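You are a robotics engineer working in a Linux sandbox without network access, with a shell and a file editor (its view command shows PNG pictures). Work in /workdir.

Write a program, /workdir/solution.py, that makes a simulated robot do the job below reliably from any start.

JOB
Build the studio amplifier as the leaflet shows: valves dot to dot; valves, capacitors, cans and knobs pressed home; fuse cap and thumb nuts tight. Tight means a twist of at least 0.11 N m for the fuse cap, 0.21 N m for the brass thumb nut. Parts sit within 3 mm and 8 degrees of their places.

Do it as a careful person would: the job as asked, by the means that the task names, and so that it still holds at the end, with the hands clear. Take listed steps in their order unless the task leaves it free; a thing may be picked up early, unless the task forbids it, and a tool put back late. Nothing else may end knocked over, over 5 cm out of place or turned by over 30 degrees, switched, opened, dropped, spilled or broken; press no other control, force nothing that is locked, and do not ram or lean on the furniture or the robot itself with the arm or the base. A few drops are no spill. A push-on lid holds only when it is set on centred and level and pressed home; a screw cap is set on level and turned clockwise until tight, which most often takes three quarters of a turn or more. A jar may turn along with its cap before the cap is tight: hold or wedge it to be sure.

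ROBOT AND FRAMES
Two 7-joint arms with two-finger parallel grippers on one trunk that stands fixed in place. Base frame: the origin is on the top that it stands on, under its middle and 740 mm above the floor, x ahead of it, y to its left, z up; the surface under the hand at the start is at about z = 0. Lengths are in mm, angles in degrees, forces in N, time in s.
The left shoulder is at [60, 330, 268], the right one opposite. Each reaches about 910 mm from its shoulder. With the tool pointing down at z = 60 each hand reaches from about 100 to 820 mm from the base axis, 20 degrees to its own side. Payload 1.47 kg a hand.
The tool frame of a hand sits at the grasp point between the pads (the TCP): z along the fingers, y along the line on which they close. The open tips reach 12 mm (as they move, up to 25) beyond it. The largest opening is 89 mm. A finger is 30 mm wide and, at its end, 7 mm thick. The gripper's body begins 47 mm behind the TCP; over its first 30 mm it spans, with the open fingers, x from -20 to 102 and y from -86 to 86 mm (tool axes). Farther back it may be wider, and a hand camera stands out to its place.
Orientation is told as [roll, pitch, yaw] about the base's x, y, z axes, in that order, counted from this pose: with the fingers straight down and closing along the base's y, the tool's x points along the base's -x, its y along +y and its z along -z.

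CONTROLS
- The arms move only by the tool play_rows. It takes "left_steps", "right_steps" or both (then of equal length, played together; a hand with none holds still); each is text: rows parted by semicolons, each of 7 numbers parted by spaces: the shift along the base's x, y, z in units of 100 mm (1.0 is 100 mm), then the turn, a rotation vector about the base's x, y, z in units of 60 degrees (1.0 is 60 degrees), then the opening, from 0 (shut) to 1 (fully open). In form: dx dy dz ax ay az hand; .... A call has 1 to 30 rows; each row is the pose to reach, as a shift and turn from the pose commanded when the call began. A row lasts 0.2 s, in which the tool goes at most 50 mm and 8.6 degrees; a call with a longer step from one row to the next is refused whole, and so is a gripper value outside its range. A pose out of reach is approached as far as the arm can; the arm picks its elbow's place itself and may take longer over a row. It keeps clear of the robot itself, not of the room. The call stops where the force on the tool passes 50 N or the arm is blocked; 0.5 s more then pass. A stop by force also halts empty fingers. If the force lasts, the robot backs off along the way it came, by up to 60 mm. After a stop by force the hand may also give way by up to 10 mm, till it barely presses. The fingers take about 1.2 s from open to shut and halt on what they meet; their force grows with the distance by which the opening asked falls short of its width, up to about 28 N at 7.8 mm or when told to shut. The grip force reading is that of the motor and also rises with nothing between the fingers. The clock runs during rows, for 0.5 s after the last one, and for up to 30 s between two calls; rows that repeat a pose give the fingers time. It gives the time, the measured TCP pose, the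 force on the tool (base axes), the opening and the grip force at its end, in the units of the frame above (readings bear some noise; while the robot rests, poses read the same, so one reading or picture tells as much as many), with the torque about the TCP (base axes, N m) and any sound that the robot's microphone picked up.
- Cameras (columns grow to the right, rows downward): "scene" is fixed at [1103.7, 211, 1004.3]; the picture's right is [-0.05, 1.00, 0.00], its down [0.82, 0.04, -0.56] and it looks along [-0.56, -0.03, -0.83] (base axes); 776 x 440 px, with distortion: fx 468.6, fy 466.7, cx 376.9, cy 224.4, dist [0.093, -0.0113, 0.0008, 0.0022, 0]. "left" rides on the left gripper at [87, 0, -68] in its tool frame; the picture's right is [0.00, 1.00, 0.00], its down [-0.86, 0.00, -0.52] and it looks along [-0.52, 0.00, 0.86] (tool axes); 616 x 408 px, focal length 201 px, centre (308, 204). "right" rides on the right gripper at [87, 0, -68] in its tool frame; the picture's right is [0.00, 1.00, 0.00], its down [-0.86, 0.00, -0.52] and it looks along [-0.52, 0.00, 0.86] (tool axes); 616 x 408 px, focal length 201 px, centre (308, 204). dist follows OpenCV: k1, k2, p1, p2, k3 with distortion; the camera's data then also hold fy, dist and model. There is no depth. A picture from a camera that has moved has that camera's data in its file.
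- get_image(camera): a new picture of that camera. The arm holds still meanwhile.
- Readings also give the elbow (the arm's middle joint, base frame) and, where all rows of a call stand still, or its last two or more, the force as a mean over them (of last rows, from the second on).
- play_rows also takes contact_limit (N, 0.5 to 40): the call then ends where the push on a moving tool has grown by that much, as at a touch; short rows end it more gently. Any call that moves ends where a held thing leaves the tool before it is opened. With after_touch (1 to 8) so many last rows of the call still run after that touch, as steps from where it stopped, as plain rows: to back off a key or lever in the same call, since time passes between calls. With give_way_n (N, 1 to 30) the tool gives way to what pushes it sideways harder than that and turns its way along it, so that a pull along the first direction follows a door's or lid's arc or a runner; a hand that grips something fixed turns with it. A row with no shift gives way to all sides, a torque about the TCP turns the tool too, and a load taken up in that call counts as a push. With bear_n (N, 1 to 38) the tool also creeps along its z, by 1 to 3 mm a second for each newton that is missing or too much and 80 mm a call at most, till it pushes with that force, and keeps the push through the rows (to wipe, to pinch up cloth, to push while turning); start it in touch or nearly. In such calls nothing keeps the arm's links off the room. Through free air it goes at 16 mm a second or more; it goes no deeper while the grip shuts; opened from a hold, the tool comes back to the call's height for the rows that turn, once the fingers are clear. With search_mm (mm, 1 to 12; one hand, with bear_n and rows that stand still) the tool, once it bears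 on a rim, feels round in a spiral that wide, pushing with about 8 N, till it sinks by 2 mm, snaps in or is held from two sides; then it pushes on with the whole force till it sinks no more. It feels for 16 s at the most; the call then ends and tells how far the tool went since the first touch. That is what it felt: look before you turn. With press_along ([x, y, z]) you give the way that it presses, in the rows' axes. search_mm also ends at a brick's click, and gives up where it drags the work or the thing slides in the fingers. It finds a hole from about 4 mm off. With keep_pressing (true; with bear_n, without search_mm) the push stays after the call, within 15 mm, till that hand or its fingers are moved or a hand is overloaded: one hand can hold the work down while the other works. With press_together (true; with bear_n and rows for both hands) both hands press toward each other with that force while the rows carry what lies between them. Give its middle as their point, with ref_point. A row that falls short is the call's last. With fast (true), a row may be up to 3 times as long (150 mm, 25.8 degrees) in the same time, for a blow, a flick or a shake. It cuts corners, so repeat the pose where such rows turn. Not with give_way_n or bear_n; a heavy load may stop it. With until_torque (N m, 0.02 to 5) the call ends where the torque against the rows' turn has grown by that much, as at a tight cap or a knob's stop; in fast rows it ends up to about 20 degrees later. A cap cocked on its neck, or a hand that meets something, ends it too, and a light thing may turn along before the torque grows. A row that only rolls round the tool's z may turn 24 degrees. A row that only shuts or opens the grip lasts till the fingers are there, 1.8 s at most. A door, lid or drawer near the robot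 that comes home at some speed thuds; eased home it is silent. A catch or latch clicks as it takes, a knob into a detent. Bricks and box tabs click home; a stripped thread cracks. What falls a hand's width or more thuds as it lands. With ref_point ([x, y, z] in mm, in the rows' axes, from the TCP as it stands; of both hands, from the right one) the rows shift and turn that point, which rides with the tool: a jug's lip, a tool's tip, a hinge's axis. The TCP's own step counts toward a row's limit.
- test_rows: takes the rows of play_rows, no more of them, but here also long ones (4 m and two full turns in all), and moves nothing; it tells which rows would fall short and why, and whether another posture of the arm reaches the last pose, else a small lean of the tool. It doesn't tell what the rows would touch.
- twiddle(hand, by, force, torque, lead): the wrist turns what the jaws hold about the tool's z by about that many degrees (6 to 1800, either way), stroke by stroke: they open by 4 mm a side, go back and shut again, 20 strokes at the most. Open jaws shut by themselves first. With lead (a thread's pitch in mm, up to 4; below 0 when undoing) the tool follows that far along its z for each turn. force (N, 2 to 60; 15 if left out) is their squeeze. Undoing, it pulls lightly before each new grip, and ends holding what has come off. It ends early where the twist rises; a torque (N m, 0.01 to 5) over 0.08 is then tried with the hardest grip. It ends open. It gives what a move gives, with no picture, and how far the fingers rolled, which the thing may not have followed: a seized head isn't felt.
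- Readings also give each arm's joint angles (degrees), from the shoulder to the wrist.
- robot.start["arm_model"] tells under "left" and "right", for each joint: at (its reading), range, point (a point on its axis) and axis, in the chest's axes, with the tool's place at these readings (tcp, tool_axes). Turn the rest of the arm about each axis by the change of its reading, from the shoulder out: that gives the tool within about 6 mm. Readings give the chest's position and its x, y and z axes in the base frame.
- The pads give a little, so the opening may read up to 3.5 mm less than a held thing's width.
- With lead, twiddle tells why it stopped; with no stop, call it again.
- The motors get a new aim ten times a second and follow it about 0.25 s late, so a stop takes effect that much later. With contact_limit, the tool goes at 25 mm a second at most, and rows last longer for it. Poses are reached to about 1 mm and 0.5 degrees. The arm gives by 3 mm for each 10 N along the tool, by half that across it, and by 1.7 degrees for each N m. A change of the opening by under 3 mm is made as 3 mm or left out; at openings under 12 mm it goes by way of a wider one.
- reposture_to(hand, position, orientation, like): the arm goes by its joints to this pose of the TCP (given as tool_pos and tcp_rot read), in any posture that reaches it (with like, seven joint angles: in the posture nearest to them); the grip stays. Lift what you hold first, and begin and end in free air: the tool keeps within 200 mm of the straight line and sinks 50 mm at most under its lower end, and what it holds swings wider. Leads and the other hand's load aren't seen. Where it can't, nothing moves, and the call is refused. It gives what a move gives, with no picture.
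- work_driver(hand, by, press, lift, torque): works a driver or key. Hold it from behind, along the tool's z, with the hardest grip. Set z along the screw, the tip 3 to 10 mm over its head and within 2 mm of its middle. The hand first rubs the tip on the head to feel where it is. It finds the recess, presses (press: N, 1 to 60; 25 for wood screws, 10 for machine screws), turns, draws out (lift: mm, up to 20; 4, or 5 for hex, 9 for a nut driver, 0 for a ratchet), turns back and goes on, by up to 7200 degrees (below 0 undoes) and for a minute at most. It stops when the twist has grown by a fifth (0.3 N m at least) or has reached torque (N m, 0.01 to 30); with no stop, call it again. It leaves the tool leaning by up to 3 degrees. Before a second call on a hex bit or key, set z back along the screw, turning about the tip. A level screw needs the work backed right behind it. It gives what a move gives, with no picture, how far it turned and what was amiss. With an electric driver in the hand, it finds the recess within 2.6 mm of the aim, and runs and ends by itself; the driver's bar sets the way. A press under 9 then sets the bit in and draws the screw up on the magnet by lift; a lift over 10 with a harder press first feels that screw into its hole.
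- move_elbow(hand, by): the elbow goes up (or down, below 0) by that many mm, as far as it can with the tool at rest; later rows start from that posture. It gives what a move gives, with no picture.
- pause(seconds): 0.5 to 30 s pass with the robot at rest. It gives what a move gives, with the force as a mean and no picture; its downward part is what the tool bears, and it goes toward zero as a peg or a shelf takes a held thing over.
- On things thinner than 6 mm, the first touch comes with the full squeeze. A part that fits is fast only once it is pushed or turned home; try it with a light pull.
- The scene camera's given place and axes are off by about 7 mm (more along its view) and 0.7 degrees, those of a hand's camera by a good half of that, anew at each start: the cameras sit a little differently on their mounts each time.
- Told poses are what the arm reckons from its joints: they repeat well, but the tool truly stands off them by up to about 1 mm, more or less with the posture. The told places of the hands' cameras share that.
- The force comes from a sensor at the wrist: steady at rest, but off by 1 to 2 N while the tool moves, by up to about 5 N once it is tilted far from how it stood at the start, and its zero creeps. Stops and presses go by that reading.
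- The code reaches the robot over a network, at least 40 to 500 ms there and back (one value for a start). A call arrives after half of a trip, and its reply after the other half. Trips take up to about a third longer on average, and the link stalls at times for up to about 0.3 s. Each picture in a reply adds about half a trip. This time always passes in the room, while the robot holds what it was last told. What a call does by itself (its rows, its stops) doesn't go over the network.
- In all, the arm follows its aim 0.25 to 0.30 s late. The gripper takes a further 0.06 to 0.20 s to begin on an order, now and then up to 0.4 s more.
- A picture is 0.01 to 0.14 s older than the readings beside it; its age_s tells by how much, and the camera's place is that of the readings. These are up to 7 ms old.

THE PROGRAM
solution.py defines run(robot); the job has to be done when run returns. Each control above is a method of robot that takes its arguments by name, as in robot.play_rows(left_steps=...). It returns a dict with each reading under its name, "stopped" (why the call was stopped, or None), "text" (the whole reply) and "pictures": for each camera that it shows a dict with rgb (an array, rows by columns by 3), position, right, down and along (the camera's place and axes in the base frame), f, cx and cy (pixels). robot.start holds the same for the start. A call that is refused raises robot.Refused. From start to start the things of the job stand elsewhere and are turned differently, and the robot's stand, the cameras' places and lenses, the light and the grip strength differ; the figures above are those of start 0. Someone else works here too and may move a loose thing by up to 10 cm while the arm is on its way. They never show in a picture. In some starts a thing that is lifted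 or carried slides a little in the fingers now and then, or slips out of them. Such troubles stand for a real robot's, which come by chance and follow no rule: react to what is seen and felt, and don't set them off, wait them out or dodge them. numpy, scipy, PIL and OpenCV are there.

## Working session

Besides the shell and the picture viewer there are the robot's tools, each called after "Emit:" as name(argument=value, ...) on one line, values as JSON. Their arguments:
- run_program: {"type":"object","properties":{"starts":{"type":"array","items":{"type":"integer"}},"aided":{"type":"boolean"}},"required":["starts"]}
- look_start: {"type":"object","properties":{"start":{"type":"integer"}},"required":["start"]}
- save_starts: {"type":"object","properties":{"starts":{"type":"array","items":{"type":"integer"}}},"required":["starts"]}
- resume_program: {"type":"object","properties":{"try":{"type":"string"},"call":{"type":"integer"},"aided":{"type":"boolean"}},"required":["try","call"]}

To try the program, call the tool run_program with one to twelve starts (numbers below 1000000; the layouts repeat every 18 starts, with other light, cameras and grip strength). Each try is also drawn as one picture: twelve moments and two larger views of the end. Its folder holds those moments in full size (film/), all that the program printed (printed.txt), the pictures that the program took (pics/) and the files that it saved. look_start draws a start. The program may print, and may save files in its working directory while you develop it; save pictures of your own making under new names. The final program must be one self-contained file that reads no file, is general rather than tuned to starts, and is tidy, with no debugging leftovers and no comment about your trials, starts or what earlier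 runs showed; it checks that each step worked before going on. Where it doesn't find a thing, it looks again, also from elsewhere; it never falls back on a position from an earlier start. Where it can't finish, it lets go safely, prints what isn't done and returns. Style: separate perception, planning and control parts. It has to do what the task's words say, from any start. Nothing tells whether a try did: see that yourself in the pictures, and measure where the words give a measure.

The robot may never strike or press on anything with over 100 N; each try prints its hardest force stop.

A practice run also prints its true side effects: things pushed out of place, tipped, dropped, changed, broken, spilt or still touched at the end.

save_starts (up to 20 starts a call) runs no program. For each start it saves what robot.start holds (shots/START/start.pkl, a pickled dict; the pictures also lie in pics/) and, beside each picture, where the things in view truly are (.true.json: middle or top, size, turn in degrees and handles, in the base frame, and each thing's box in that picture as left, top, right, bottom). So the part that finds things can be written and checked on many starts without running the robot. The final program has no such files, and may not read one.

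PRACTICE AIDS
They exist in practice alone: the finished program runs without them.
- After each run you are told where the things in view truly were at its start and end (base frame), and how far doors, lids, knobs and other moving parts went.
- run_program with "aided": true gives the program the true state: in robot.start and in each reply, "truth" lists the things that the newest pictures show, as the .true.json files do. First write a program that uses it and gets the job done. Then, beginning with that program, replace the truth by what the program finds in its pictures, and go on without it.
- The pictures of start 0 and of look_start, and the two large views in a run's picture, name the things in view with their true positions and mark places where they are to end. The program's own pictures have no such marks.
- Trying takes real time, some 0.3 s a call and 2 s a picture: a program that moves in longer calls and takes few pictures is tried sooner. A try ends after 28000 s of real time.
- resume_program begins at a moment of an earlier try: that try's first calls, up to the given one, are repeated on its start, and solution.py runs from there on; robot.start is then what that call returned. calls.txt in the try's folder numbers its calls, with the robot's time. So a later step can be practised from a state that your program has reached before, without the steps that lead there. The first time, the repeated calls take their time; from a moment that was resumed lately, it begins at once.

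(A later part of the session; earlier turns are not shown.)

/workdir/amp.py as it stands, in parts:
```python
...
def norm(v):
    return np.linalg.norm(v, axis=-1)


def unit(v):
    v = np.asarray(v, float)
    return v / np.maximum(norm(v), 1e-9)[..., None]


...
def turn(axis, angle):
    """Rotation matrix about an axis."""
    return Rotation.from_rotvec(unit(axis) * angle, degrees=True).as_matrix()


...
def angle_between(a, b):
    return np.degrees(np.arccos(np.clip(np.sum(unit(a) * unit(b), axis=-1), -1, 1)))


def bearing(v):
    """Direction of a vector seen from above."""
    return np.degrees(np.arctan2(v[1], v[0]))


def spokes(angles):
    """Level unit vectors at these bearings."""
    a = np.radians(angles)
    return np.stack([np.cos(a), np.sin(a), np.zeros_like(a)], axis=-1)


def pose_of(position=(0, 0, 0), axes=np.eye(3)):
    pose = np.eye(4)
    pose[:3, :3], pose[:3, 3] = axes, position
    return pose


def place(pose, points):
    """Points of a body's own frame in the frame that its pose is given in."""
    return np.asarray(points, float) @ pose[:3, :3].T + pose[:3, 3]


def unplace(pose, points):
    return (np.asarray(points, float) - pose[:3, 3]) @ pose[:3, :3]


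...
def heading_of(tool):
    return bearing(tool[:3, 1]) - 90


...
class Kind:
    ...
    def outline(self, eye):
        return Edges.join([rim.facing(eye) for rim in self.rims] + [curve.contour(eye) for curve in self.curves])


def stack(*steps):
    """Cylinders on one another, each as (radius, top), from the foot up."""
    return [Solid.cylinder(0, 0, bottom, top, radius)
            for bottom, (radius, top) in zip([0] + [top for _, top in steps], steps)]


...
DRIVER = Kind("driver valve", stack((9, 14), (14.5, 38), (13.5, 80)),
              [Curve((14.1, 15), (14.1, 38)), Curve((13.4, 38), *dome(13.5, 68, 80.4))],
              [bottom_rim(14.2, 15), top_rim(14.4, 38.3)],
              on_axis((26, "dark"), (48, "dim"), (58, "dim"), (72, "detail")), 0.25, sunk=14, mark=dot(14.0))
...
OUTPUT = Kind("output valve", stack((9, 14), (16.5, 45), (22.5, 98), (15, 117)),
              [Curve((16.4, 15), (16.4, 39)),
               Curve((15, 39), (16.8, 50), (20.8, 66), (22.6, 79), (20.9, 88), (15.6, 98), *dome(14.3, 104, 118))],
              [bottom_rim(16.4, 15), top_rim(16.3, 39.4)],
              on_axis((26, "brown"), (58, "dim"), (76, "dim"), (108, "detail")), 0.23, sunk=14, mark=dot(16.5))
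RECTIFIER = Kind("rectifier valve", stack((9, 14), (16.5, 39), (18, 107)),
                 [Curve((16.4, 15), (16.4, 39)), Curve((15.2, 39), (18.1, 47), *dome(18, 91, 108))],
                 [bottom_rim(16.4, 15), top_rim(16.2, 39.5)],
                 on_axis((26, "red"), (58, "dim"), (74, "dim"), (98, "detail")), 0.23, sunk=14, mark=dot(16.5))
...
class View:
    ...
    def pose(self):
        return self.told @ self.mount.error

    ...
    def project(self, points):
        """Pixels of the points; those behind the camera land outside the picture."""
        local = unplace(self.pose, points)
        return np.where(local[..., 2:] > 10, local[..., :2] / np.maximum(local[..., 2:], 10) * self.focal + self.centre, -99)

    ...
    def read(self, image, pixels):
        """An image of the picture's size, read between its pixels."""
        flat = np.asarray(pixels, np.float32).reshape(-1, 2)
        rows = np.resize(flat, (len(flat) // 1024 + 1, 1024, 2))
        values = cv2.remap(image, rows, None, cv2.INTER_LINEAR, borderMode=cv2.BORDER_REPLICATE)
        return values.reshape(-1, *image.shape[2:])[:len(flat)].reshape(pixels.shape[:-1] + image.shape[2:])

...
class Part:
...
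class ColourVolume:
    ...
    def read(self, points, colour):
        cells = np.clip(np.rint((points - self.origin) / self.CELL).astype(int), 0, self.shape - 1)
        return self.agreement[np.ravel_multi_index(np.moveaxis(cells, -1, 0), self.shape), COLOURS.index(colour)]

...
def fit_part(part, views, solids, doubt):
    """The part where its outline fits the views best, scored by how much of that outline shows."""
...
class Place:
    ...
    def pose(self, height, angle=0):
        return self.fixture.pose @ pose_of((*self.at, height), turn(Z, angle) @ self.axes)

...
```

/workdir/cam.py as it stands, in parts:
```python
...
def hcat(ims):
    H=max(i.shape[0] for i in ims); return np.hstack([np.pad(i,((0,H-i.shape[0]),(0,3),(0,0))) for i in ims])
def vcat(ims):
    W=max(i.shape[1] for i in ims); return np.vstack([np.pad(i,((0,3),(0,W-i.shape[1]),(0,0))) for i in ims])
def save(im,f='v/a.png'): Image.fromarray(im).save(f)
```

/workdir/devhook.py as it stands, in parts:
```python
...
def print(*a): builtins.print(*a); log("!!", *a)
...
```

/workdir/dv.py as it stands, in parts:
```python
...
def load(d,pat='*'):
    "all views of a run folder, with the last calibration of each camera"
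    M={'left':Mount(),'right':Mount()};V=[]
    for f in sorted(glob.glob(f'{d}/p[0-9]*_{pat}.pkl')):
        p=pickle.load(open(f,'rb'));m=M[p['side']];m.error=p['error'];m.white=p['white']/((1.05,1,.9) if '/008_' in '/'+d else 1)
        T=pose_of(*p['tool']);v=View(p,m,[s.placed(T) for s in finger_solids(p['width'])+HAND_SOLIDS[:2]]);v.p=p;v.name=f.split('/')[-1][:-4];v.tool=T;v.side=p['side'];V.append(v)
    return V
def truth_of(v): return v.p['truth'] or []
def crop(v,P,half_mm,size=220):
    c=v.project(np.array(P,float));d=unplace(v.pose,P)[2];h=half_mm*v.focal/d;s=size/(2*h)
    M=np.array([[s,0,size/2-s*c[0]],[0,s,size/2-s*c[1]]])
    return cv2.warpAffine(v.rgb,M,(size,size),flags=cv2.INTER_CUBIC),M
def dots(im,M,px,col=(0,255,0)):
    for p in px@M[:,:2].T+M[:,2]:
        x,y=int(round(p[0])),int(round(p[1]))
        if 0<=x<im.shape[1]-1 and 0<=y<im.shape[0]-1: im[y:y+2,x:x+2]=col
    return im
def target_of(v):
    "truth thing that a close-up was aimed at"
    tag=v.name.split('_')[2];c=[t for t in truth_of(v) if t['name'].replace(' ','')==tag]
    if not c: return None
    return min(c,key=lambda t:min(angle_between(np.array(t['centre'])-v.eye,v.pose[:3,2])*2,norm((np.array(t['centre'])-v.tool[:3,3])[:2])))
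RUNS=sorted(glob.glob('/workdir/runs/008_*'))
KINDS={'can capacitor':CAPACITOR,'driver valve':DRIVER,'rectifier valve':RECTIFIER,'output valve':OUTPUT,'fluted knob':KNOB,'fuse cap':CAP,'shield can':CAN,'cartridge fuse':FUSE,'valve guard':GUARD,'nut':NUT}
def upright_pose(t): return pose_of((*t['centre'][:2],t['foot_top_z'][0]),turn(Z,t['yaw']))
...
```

```bash
cd /workdir; export OMP_NUM_THREADS=1 OPENBLAS_NUM_THREADS=1; cat > t.py <<'E'
from dv import *
for d in sorted(glob.glob('runs/010_start*'))[:9]:
    out=[]
    for v in load(d,'*knob')+load(d,'*pointer'):
        tag=v.name.split('_')[2]
        if tag[:4] in('over','exam'): continue
        c=[t for t in truth_of(v) if t['name']=='fluted knob']
        if not c: continue
        t=min(c,key=lambda t:norm(np.array(t['centre'])-v.tool[:3,3]))
        out.append((v.name[:4],f"{tag[:2]}{(heading_of(v.tool)-t['yaw'])%45-22.5:+.1f}"))
    print(d[-2:],*[('\n    ' if 0 else '| ')+o[1] if o[1][:2]=='hi' else o[1] for o in sorted(out)])
E
python t.py
```

```text
54 | hi-6.1 | hi-6.4 ho-6.5 po-4.7 | hi+2.1 ho+1.6 po+2.0 | hi+5.2 | hi+5.3 ho+5.2 po+2.6
55 | hi-5.4 | hi-5.1 ho-5.6 po-3.6 | hi+1.5 ho+1.2 po+1.2 | hi+1.1 ho+1.1 po+1.6
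56 | hi-3.3 | hi-3.7 ho-1.1 po-1.1 | hi-3.5 ho-3.9 po-2.8 | hi+0.0 ho+0.0 po+0.7
57 | hi-2.9 ho-3.4 po-0.9 | hi-0.9 ho-0.4 po-0.5 | hi-0.3 ho-0.3 po-0.5
58 | hi-1.4 ho-1.4 po-0.9 | hi-7.4 ho-7.5 po-5.6 | hi+1.7 ho+1.7 po+0.6
59 | hi+1.9 ho+2.4 po+1.8 | hi+0.5 ho+0.5 po+0.6 | hi+0.3 ho+0.6 po+0.1
60 | hi-1.2 ho-1.7 po-0.6 | hi-3.1 ho-3.2 po-1.0 | hi+1.7 ho+1.2 po+0.9
61 | hi-1.3 ho-1.4 po-0.6 | hi-2.5 ho-2.3 po-0.7 | hi+1.8 ho+1.3 po+1.7
62 | hi+0.2 ho-0.3 po-0.4 | hi-3.2 | hi-3.2 ho-3.2 po-2.4 | hi-0.7 ho-0.6 po-0.5
```

```bash
cd /workdir; export OMP_NUM_THREADS=1 OPENBLAS_NUM_THREADS=1; cat > t.py <<'E'
from dv import *
data=[]
for d in sorted(glob.glob('runs/010_start*'))[:9]:
    for v in load(d,'*knob')+load(d,'*pointer'):
        tag=v.name.split('_')[2]
        if tag[:4] in('exam',): continue
        c=[t for t in truth_of(v) if t['name']=='fluted knob']
        if not c: continue
        t=min(c,key=lambda t:norm(np.array(t['centre'])-v.tool[:3,3]+60*Z*(tag[:4]=='over')))
        data.append((d[-2:],v.name,tag[:4],v.rgb,v.pose,v.focal,v.centre,t,v.tool))
pickle.dump(data,open('v/knobs.pkl','wb'))
ims=[]
for s,n,tag,rgb,P,f,c,t,tool in [x for x in data if x[2] in('poin','hove')][::2][:24]:
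    T=pose_of(np.array(t['centre'])+9.2*Z,turn(Z,t['yaw']))
    g=np.stack(np.meshgrid(np.linspace(-15,15,200),np.linspace(15,-15,200),[0]),-1)[:,:,0]
    L=unplace(P,place(T,g));px=(L[...,:2]/L[...,2:]*f+c).astype(np.float32)
    im=cv2.remap(rgb,px,None,cv2.INTER_CUBIC);cv2.putText(im,s+tag,(2,12),0,.45,(0,255,0));ims.append(im)
save(vcat([hcat(ims[i:i+6]) for i in range(0,24,6)]))
E
python t.py
```

```text
(no output)
```

View /workdir/v/a.png

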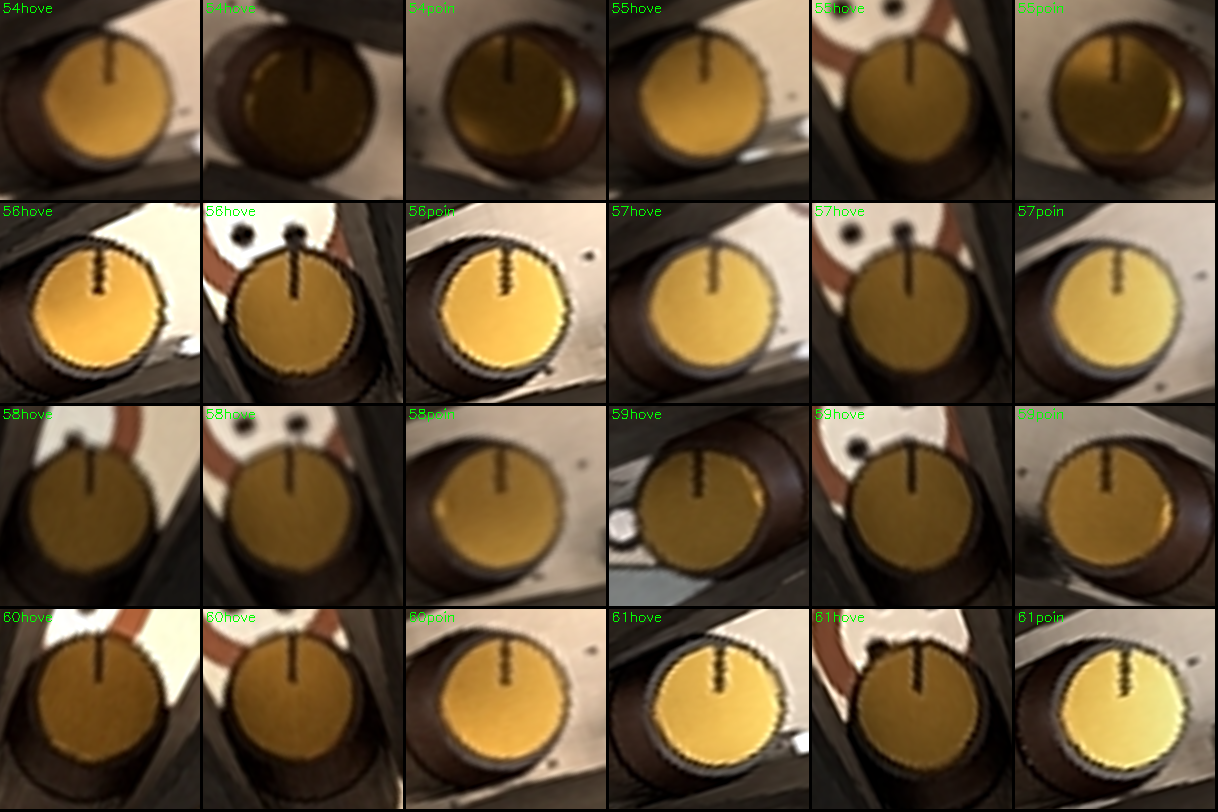

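```bash
cd /workdir; export OMP_NUM_THREADS=1 OPENBLAS_NUM_THREADS=1; cat > t.py <<'E'
from dv import *
ims=[]
for s,ns in ((56,(0,1)),(54,(1,3)),(55,(1,)),(61,(1,)),(62,(1,)),(57,(1,))):
    V=load(f'runs/010_start{s}','h*outputvalve')
    for i in ns:
        v=V[i];t=min([t for t in truth_of(v) if t['name']=='output valve'],key=lambda t:norm(np.array(t['centre'])-v.tool[:3,3]))
        P=pose_of(np.array(t['centre'])-58.5*Z,turn(Z,t['yaw']))
        a,M=crop(v,place(P,(0,0,62)),50,300);b=dots(a.copy(),M,v.project(place(P,OUTPUT.outline(unplace(P,v.eye)).points)))
        cv2.putText(a,f"{s} {v.name[7:11]} t{t['tilt']}",(2,12),0,.45,(0,255,0));ims.append(hcat([a[:,50:250],b[:,50:250]]))
save(vcat([hcat(ims[i:i+3]) for i in range(0,6,3)]+[hcat(ims[6:]+[ims[0]*0])]))
E
python t.py
```

```text
(no output)
```

View /workdir/v/a.png

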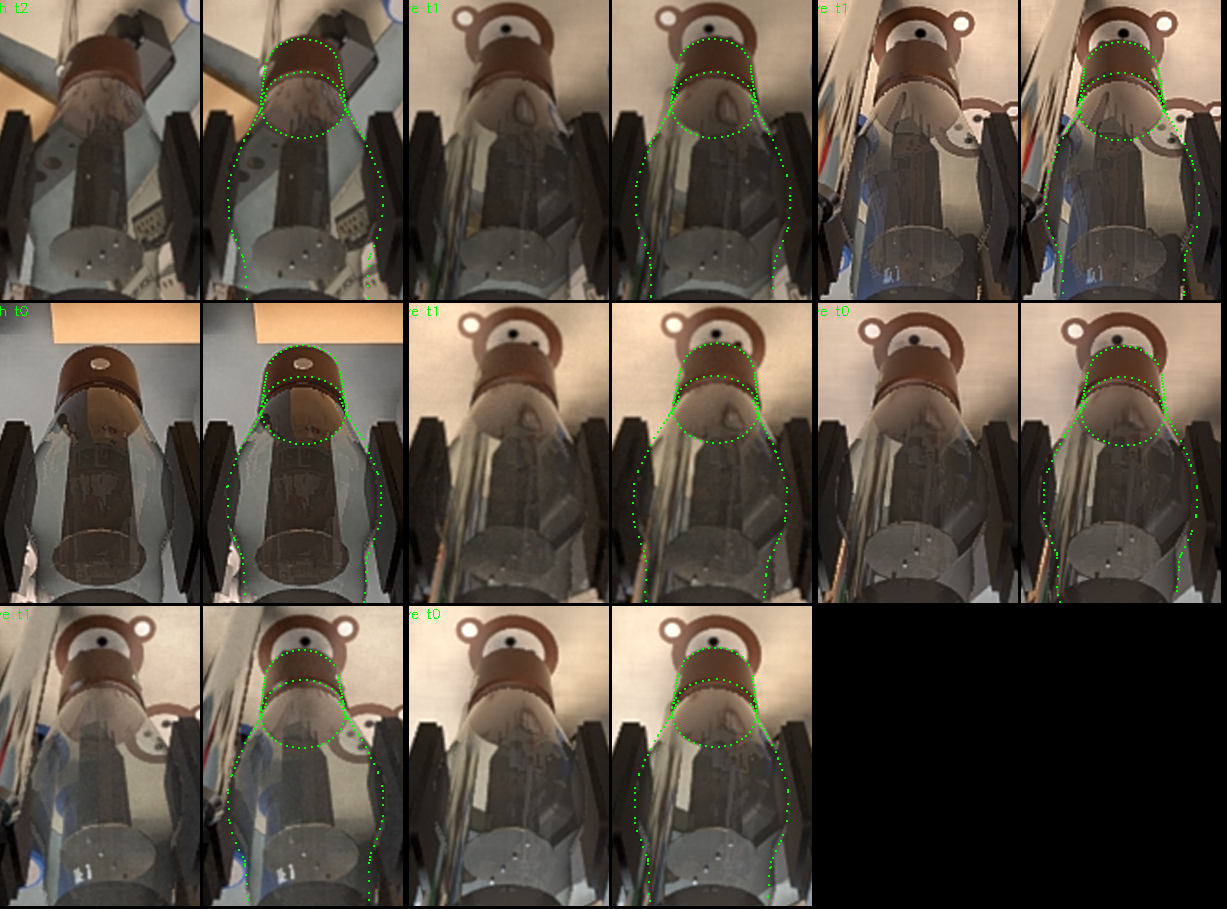

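```bash
cd /workdir; export OMP_NUM_THREADS=1 OPENBLAS_NUM_THREADS=1; cat > t.py <<'E'
from dv import *
R=np.arange(4,24,.25);panels=[]
for name,K in(('driver valve',DRIVER),('rectifier valve',RECTIFIER),('output valve',OUTPUT)):
    H=np.arange(8,K.height+2,.25);acc={k:np.zeros((len(H),len(R))) for k in('near','far')};n=0
    for d in sorted(glob.glob('runs/010_start*'))[:9]:
        for v in load(d,'*'+name.replace(' ',''))[:9]:
            c=[t for t in truth_of(v) if t['name']==name]
            if not c: continue
            t=target_of(v) if 'examine' not in v.name else min(c,key=lambda t:angle_between(np.array(t['centre'])-v.eye,v.pose[:3,2]))
            t=t or min(c,key=lambda t:norm((np.array(t['centre'])-v.tool[:3,3])[:2]))
            if t['tilt']>1 or norm(v.eye-t['centre'])>220: continue
            P=pose_of(np.array(t['centre'])-K.height/2*Z)
            P=fit_part(Part(K,P),[v],[],1).pose;n+=1
            b=bearing(v.eye-P[:3,3])
            for k,A in(('near',b+np.arange(-70,71,10)),('far',b+180+np.arange(-70,71,10))):
                o=spokes(A);pts=P[:3,3]+R[None,:,None,None]*o+H[:,None,None,None]*Z
                px=v.project(pts);tn=unit(v.project(pts+.3*np.cross(Z,o))-px);nr=tn[...,::-1]*(1,-1)
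                s=norm(v.read(v.tones,px+.8*nr)-v.read(v.tones,px-.8*nr))
                acc[k]+=(s*s/(s*s+.07**2)).mean(-1)
    print(name,n)
    both=np.sqrt(acc['near']*acc['far'])/n
    for k,M in(('near',acc['near']/n),('far',acc['far']/n),('both',both)):
        pk=np.argwhere((M==ndimage.maximum_filter(M,9)));pk=pk[np.argsort(-M[tuple(pk.T)])[:7]]
        print('  ',k,*[f"r{R[j]:.1f} z{H[i]:.1f} {M[i,j]:.2f} |" for i,j in pk])
        im=cv2.applyColorMap(np.clip(M[::-1]*330,0,255).astype(np.uint8),cv2.COLORMAP_JET)[...,::-1];im=cv2.resize(im,None,fx=1.6,fy=1.6)
        panels.append(np.pad(im,((720-im.shape[0],0),(0,0),(0,0))))
save(hcat(panels))
E
python t.py
```

```text
driver valve 64
   near r13.8 z13.8 0.94 | r12.8 z41.2 0.85 | r14.8 z38.8 0.74 | r9.8 z69.5 0.73 | r4.0 z64.5 0.62 | r11.2 z74.5 0.60 | r4.0 z68.5 0.57 |
   far r10.8 z76.0 0.87 | r4.0 z75.0 0.71 | r12.8 z41.2 0.56 | r15.0 z38.8 0.56 | r16.2 z35.5 0.56 | r10.0 z58.8 0.54 | r10.0 z61.2 0.54 |
   both r11.8 z75.0 0.71 | r12.8 z41.2 0.69 | r14.8 z38.8 0.64 | r6.0 z80.0 0.60 | r14.2 z13.8 0.58 | r4.0 z81.2 0.58 | r15.2 z16.2 0.58 |
rectifier valve 59
   near r16.0 z13.0 0.88 | r15.0 z39.5 0.83 | r17.5 z45.0 0.83 | r18.2 z46.2 0.83 | r17.5 z39.2 0.73 | r12.0 z90.8 0.67 | r4.0 z21.2 0.61 |
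   far r13.5 z103.0 0.78 | r4.0 z108.2 0.61 | r17.0 z38.5 0.58 | r4.0 z11.2 0.55 | r4.0 z102.8 0.54 | r6.8 z103.5 0.53 | r4.0 z90.0 0.50 |
   both r15.5 z41.0 0.67 | r15.5 z101.0 0.67 | r17.2 z38.2 0.65 | r4.0 z108.5 0.57 | r18.2 z97.0 0.54 | r8.8 z106.0 0.53 | r18.0 z17.8 0.50 |
output valve 49
   near r16.5 z14.5 0.92 | r11.8 z97.5 0.80 | r12.8 z111.8 0.73 | r15.2 z43.0 0.72 | r17.8 z40.2 0.70 | r17.5 z42.5 0.69 | r14.8 z36.8 0.67 |
   far r10.8 z113.8 0.83 | r4.5 z102.2 0.65 | r12.0 z97.8 0.64 | r4.0 z112.5 0.62 | r17.5 z37.8 0.62 | r18.5 z93.5 0.59 | r4.0 z87.2 0.54 |
   both r12.8 z111.8 0.76 | r12.0 z97.8 0.71 | r17.2 z38.8 0.64 | r4.0 z117.5 0.63 | r14.8 z42.0 0.62 | r6.8 z107.8 0.51 | r17.8 z16.5 0.49 |
```

```bash
cd /workdir; ls; wc -l src/*; cat src/10_geometry.py src/20_robot_shape.py src/30_kit.py
```

```text
amp.py
ba.py
cam.py
det.py
detall.sh
devhook.py
devlib.py
dv.py
exp.py
fix004.pkl
geo.py
lay.py
lg.sh
mk.sh
mock.py
mont.py
o1.txt
o2.txt
pics
plan18.py
prof.py
runs
shots
solution.py
src
src_009
st.py
st2.py
st3.py
st4.py
st5.py
start0
t.py
tab.py
tr.py
v
   198 src/10_geometry.py
    38 src/20_robot_shape.py
   107 src/30_kit.py
   158 src/35_parts.py
   268 src/40_views.py
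   201 src/50_finding.py
    63 src/55_bench.py
   190 src/60_planning.py
   236 src/65_grasps.py
   251 src/70_control.py
   158 src/75_scout.py
   280 src/80_fitter.py
    44 src/90_job.py
  2192 total
"""Builds the studio amplifier of the leaflet with two arms.

The file has five parts: geometry, the kit's dimensions, perception, planning and control, followed by the job itself.
Lengths are in mm and angles in degrees; a pose is a 4 x 4 matrix in the base frame unless something else is said.
"""
from contextlib import suppress
from dataclasses import dataclass, field, replace
from functools import cached_property, lru_cache
from itertools import product

import cv2
import numpy as np
from scipy import ndimage
from scipy.spatial.transform import Rotation

# ======================================================================================================================
# Geometry
# ======================================================================================================================

X, Y, Z = np.eye(3)
FINGERS_DOWN = np.diag([-1.0, 1.0, -1.0])


def norm(v):
    return np.linalg.norm(v, axis=-1)


def unit(v):
    v = np.asarray(v, float)
    return v / np.maximum(norm(v), 1e-9)[..., None]


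def wrap(angle):
    return (angle + 180) % 360 - 180


def ramp(value, none, full):
    return np.clip((value - none) / (full - none), 0, 1)


def turn(axis, angle):
    """Rotation matrix about an axis."""
    return Rotation.from_rotvec(unit(axis) * angle, degrees=True).as_matrix()


def rotation_vector(matrix):
    return Rotation.from_matrix(matrix).as_rotvec(degrees=True)


def angle_between(a, b):
    return np.degrees(np.arccos(np.clip(np.sum(unit(a) * unit(b), axis=-1), -1, 1)))


def bearing(v):
    """Direction of a vector seen from above."""
    return np.degrees(np.arctan2(v[1], v[0]))


def spokes(angles):
    """Level unit vectors at these bearings."""
    a = np.radians(angles)
    return np.stack([np.cos(a), np.sin(a), np.zeros_like(a)], axis=-1)


def pose_of(position=(0, 0, 0), axes=np.eye(3)):
    pose = np.eye(4)
    pose[:3, :3], pose[:3, 3] = axes, position
    return pose


def place(pose, points):
    """Points of a body's own frame in the frame that its pose is given in."""
    return np.asarray(points, float) @ pose[:3, :3].T + pose[:3, 3]


def unplace(pose, points):
    return (np.asarray(points, float) - pose[:3, 3]) @ pose[:3, :3]


def inverse(pose):
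    return pose_of(-pose[:3, 3] @ pose[:3, :3], pose[:3, :3].T)


def shifted(pose, shift):
    return pose_of(pose[:3, 3] + shift, pose[:3, :3])


def swung(pose, rotation, centre):
    """The pose turned about a point."""
    return pose_of(rotation @ (pose[:3, 3] - centre) + centre, rotation @ pose[:3, :3])


def spun(pose, angle):
    """The pose turned about its own z."""
    return pose @ pose_of(axes=turn(Z, angle))


def pose_gap(a, b):
    """How far apart two poses are, counting a degree as a mm."""
    return max(norm(a[:3, 3] - b[:3, 3]), norm(rotation_vector(a[:3, :3] @ b[:3, :3].T)))


def least_turn(a, b):
    """The smallest rotation that takes direction a to direction b."""
    axis = np.cross(a, b)
    if norm(axis) < 1e-9:
        axis = np.cross(a, X if abs(a[0]) < 0.9 else Y)
    return turn(axis, angle_between(a, b))


def tool_axes(heading, lean=0.0):
    """A tool that points down with its camera behind the fingers; leaning swings the fingers forward."""
    return turn(Z, heading) @ turn(Y, -lean) @ FINGERS_DOWN


def heading_of(tool):
    return bearing(tool[:3, 1]) - 90


@dataclass(eq=False)
class Solid:
    """An upright prism of its own frame with rounded sides: a box, or a cylinder if rounded all the way."""
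    pose: np.ndarray
    half: np.ndarray
    rounding: float = 0.0

    @staticmethod
    def box(low, high):
        low, high = np.array(low, float), np.array(high, float)
        return Solid(pose_of((low + high) / 2), (high - low) / 2)

    @staticmethod
    def cylinder(x, y, bottom, top, radius):
        return Solid(pose_of((x, y, (bottom + top) / 2)), np.array([radius, radius, (top - bottom) / 2]), radius)

    @staticmethod
    def rod(start, end, radius):
        pose = pose_of(start, least_turn(Z, end - start))
        return Solid.cylinder(0, 0, -radius, norm(end - start) + radius, radius).placed(pose)

    def placed(self, pose):
        return Solid(pose @ self.pose, self.half, self.rounding)

    def distance(self, points):
        """Signed distance from the surface, below zero inside."""
        q = np.abs(unplace(self.pose, points))
        a, b = q[..., 0] - (self.half[0] - self.rounding), q[..., 1] - (self.half[1] - self.rounding)
        side = np.hypot(np.maximum(a, 0), np.maximum(b, 0)) + np.minimum(np.maximum(a, b), 0) - self.rounding
        end = q[..., 2] - self.half[2]
        return np.hypot(np.maximum(side, 0), np.maximum(end, 0)) + np.minimum(np.maximum(side, end), 0)

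    def entry(self, eye, points):
        """At what share of the way from the eye to each point the solid begins; infinite if the line misses it."""
        origin = unplace(self.pose, eye)
        ray = unplace(self.pose, points) - origin
        ray = np.where(np.abs(ray) < 1e-9, 1e-9, ray)
        a, b = (-self.half - origin) / ray, (self.half - origin) / ray
        enter, leave = np.minimum(a, b).max(axis=-1), np.maximum(a, b).min(axis=-1)
        if self.rounding:
            square = ray[..., 0] ** 2 + ray[..., 1] ** 2
            middle = -(ray[..., :2] @ origin[:2]) / square
            reach = np.sqrt(np.maximum(middle ** 2 - (origin[:2] @ origin[:2] - self.rounding ** 2) / square, 0))
            enter, leave = np.maximum(enter, middle - reach), np.minimum(leave, middle + reach)
        return np.where((enter < leave) & (leave > 0), enter, np.inf)

    def skin(self, spacing):
        """Points all over the surface of the enclosing box."""
        ticks = [np.linspace(-h, h, int(np.ceil(2 * h / spacing)) + 1) for h in self.half]
        grid = np.stack(np.meshgrid(*ticks), axis=-1).reshape(-1, 3)
        grid = grid[np.isclose(np.abs(grid), self.half).any(axis=1)]
        if self.rounding:
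            grid[:, :2] *= np.minimum(1, self.rounding / np.maximum(norm(grid[:, :2]), 1e-9))[:, None]
        return place(self.pose, grid)


def clearance(solids, points, horizon=40.0):
    """Distance of each point from the nearest solid, as far as the horizon."""
    flat = points.reshape(-1, 3)
    least = np.full(len(flat), float(horizon))
    low, high = flat.min(axis=0, initial=np.inf), flat.max(axis=0, initial=-np.inf)
    for solid in solids:
        extent = np.abs(solid.pose[:3, :3]) @ solid.half + horizon
        if (solid.pose[:3, 3] + extent < low).any() or (solid.pose[:3, 3] - extent > high).any():
            continue
        near = np.flatnonzero(np.abs(flat[:, 2] - solid.pose[2, 3]) < extent[2])
        near = near[(np.abs(flat[near, :2] - solid.pose[:2, 3]) < extent[:2]).all(axis=1)]
        least[near] = np.minimum(least[near], solid.distance(flat[near]))
    return least.reshape(points.shape[:-1])


def free_range(solids, eye, points):
    """How far the eye sees toward each point before a solid begins."""
    share = np.full(points.shape[:-1], np.inf)
    for solid in solids:
        share = np.minimum(share, solid.entry(eye, points))
    return share * norm(points - eye)


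# ======================================================================================================================
# Dimensions: the robot
# ======================================================================================================================

FULL_OPENING = 88.8
CAMERA_IN_TOOL = np.array([87.3, 0.0, -68.0])
CAMERA_TILT = 31.1                                   # between the fingers and the hand camera's line of sight
SHOULDERS = {"left": np.array([60.0, 330.0, 268.0]), "right": np.array([60.0, -330.0, 268.0])}

MAST = [Solid.cylinder(-8, 0, 0, 100, 50),           # between the arms: foot, bracket and tube
        Solid.box((-140, -30, 85), (70, 31, 138)),
        Solid.cylinder(0, 0, 0, 700, 30).placed(pose_of((-10, 0, 130), turn(Y, -17)))]
COLUMNS = [Solid.cylinder(x, y, 0, 330, 68) for x, y, _ in SHOULDERS.values()]
BENCH = Solid.box((-1500, -1500, -100), (1500, 1500, 0))


def fingertip(opening):
    """How far the fingers reach beyond the TCP at an opening."""
    return 55 * np.sqrt(1 - ((opening - 18) / 110) ** 2) - 30


def finger_solids(opening):
    """The two fingers with their links, in the tool's frame."""
    tip, pad = fingertip(opening), opening / 2
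    steps = [(15, 0, 7, tip - 12, tip), (15, 0, 12, tip - 37, tip - 12), (15, 3, 22, tip - 50, tip - 37),
             (19, 8, 41, -77, tip - 50)]
    return [Solid.box((-x, min(s * (pad + a), s * (pad + b)), low), (x, max(s * (pad + a), s * (pad + b)), high))
            for x, a, b, low, high in steps for s in (-1, 1)]


HAND_SOLIDS = [Solid.box((-20, -50, -77), (20, 50, -47)),        # palm
               Solid.box((-33, -54, -150), (33, 54, -72)),       # housing
               Solid.box((-62, -21, -135), (-33, 21, -82)),      # the box on its front
               Solid.box((66, -26, -100), (104, 26, -47)),       # camera
               Solid.box((33, -15, -150), (95, 15, -90)),        # the camera's stalk
               Solid.cylinder(0, 0, -280, -150, 52)]             # wrist


# ======================================================================================================================
# Dimensions: the kit
# ======================================================================================================================

@dataclass
class Edges:
    """Points on a body's edges, each with the edge's direction, the normals of the two faces that meet there, and
    the side on which the picture is brighter (zero where that is not known)."""
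    points: np.ndarray
    tangents: np.ndarray
    faces: np.ndarray
    brighter: np.ndarray

    @staticmethod
    def join(pieces):
        return Edges(*(np.concatenate([getattr(piece, name) for piece in pieces]) for name in Edges.__annotations__))

    @staticmethod
    def circle(centre, radius, brighter=0, faces=((0, 1), (0, 1)), spacing=3.0):
        """A level circle; brighter is +1 for outside, and each face is given as its (outward, upward) normal."""
        count = max(8, int(2 * np.pi * radius / spacing))
        out = spokes(np.arange(count) * 360 / count)
        normals = np.stack([a * out + b * Z for a, b in faces], axis=1)
        return Edges(np.array(centre) + radius * out, np.cross(Z, out), normals, brighter * out)

    @staticmethod
    def rectangle(half_length, half_width, height, brighter=0, faces=((0, 1), (0, 1)), spacing=6.0):
        pieces = []
        for out, distance, half in zip(spokes([0, 90, 180, 270]), [half_length, half_width] * 2,
                                       [half_width, half_length] * 2):
            along = np.cross(Z, out)
            points = distance * out + height * Z + np.arange(spacing / 2 - half, half, spacing)[:, None] * along
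            each = np.ones((len(points), 1))
            normals = np.stack([each * (a * out + b * Z) for a, b in faces], axis=1)
            pieces.append(Edges(points, each * along, normals, each * brighter * out))
        return Edges.join(pieces)

    def where(self, chosen):
        return Edges(self.points[chosen], self.tangents[chosen], self.faces[chosen], self.brighter[chosen])

    def facing(self, eye):
        """The edges that a convex body shows to an eye given in its own frame."""
        return self.where(np.einsum("nfk,nk->nf", self.faces, unit(eye - self.points)).max(axis=1) > 0.12)


# The chassis' frame stands on the bench under its middle, with x toward the fuse holder and y toward the back.
PLATE = 50.0
CAPACITOR_SOCKETS = [(-22, 68), (34, 68)]
DRIVER_SOCKETS = [(-135, -68), (-70, -68)]
OUTPUT_SOCKETS = [(0, 0), (62, 0)]
RECTIFIER_SOCKET = (-62, 0)
SHAFTS = [(-8, -68), (40, -68), (88, -68)]
FUSE_HOLDER = (140, -68)
POSTS = [(100, 0), (-100, 0)]
OPEN_RINGS = [*CAPACITOR_SOCKETS, *OUTPUT_SOCKETS, RECTIFIER_SOCKET]
RING_RADII = (16.8, 22.3)

CHASSIS_SHAPES = [Solid.box((-170, -105, 0), (170, 105, PLATE)),
                  Solid.box((-156, 40, PLATE), (-75, 100, 122)), Solid.box((84, 41, PLATE), (156, 99, 116)),
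                  Solid.cylinder(*FUSE_HOLDER, PLATE, 77, 8.5),
                  *(Solid.cylinder(*at, PLATE, 59, 18.5) for at in DRIVER_SOCKETS),
                  *(Solid.cylinder(*at, PLATE, 66, 3) for at in SHAFTS),
                  *(Solid.cylinder(*at, PLATE, 166, 6) for at in POSTS),
                  *(Solid.cylinder(*at, 166, 183, 3) for at in POSTS)]


def printed_edges():
    """What is printed on the chassis' plate: its border, the rings round the sockets and the dots before them."""
    pieces = [Edges.rectangle(167.7, 102.6, PLATE, -1)]
    pieces += [Edges.circle((*at, PLATE), RING_RADII[0], -1) for at in OPEN_RINGS]
    pieces += [Edges.circle((*at, PLATE), RING_RADII[1], +1) for at in OPEN_RINGS + DRIVER_SOCKETS]
    for x, y in [*OUTPUT_SOCKETS, RECTIFIER_SOCKET, *DRIVER_SOCKETS]:
        pieces.append(Edges.circle((x, y - 25, PLATE), 3.9, -1))
    return Edges.join(pieces)


@dataclass(eq=False)
class Fixture:
    """The chassis or a tray. Its first shape is the box on whose top parts may rest."""
    shapes: list
    edges: Edges
    holes: list = ()
    pose: np.ndarray = None

    @property
    def solids(self):
        return [shape.placed(self.pose) for shape in self.shapes]

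    @property
    def top(self):
        return 2 * self.shapes[0].half[2]

    def at(self, pose):
        return replace(self, pose=pose)


def tray(half_length, half_width, holes=()):
    rim = Edges.rectangle(half_length, half_width, TRAY_TOP, faces=((0, 1), (1, 0)))
    return Fixture([Solid.box((-half_length, -half_width, 0), (half_length, half_width, TRAY_TOP))],
                   Edges.join([rim, *(Edges.circle((x, y, TRAY_TOP), 9, +1, spacing=2) for x, y in holes)]), holes)


TRAY_TOP = 20.0
CHASSIS = Fixture(CHASSIS_SHAPES, printed_edges())
VALVE_TRAY = tray(105, 140, [(-75, -100), (0, -100), (75, -100), (-40, 0), (50, 0), (-60, 100), (30, 100)])
SMALL_TRAY = tray(120, 150)
```

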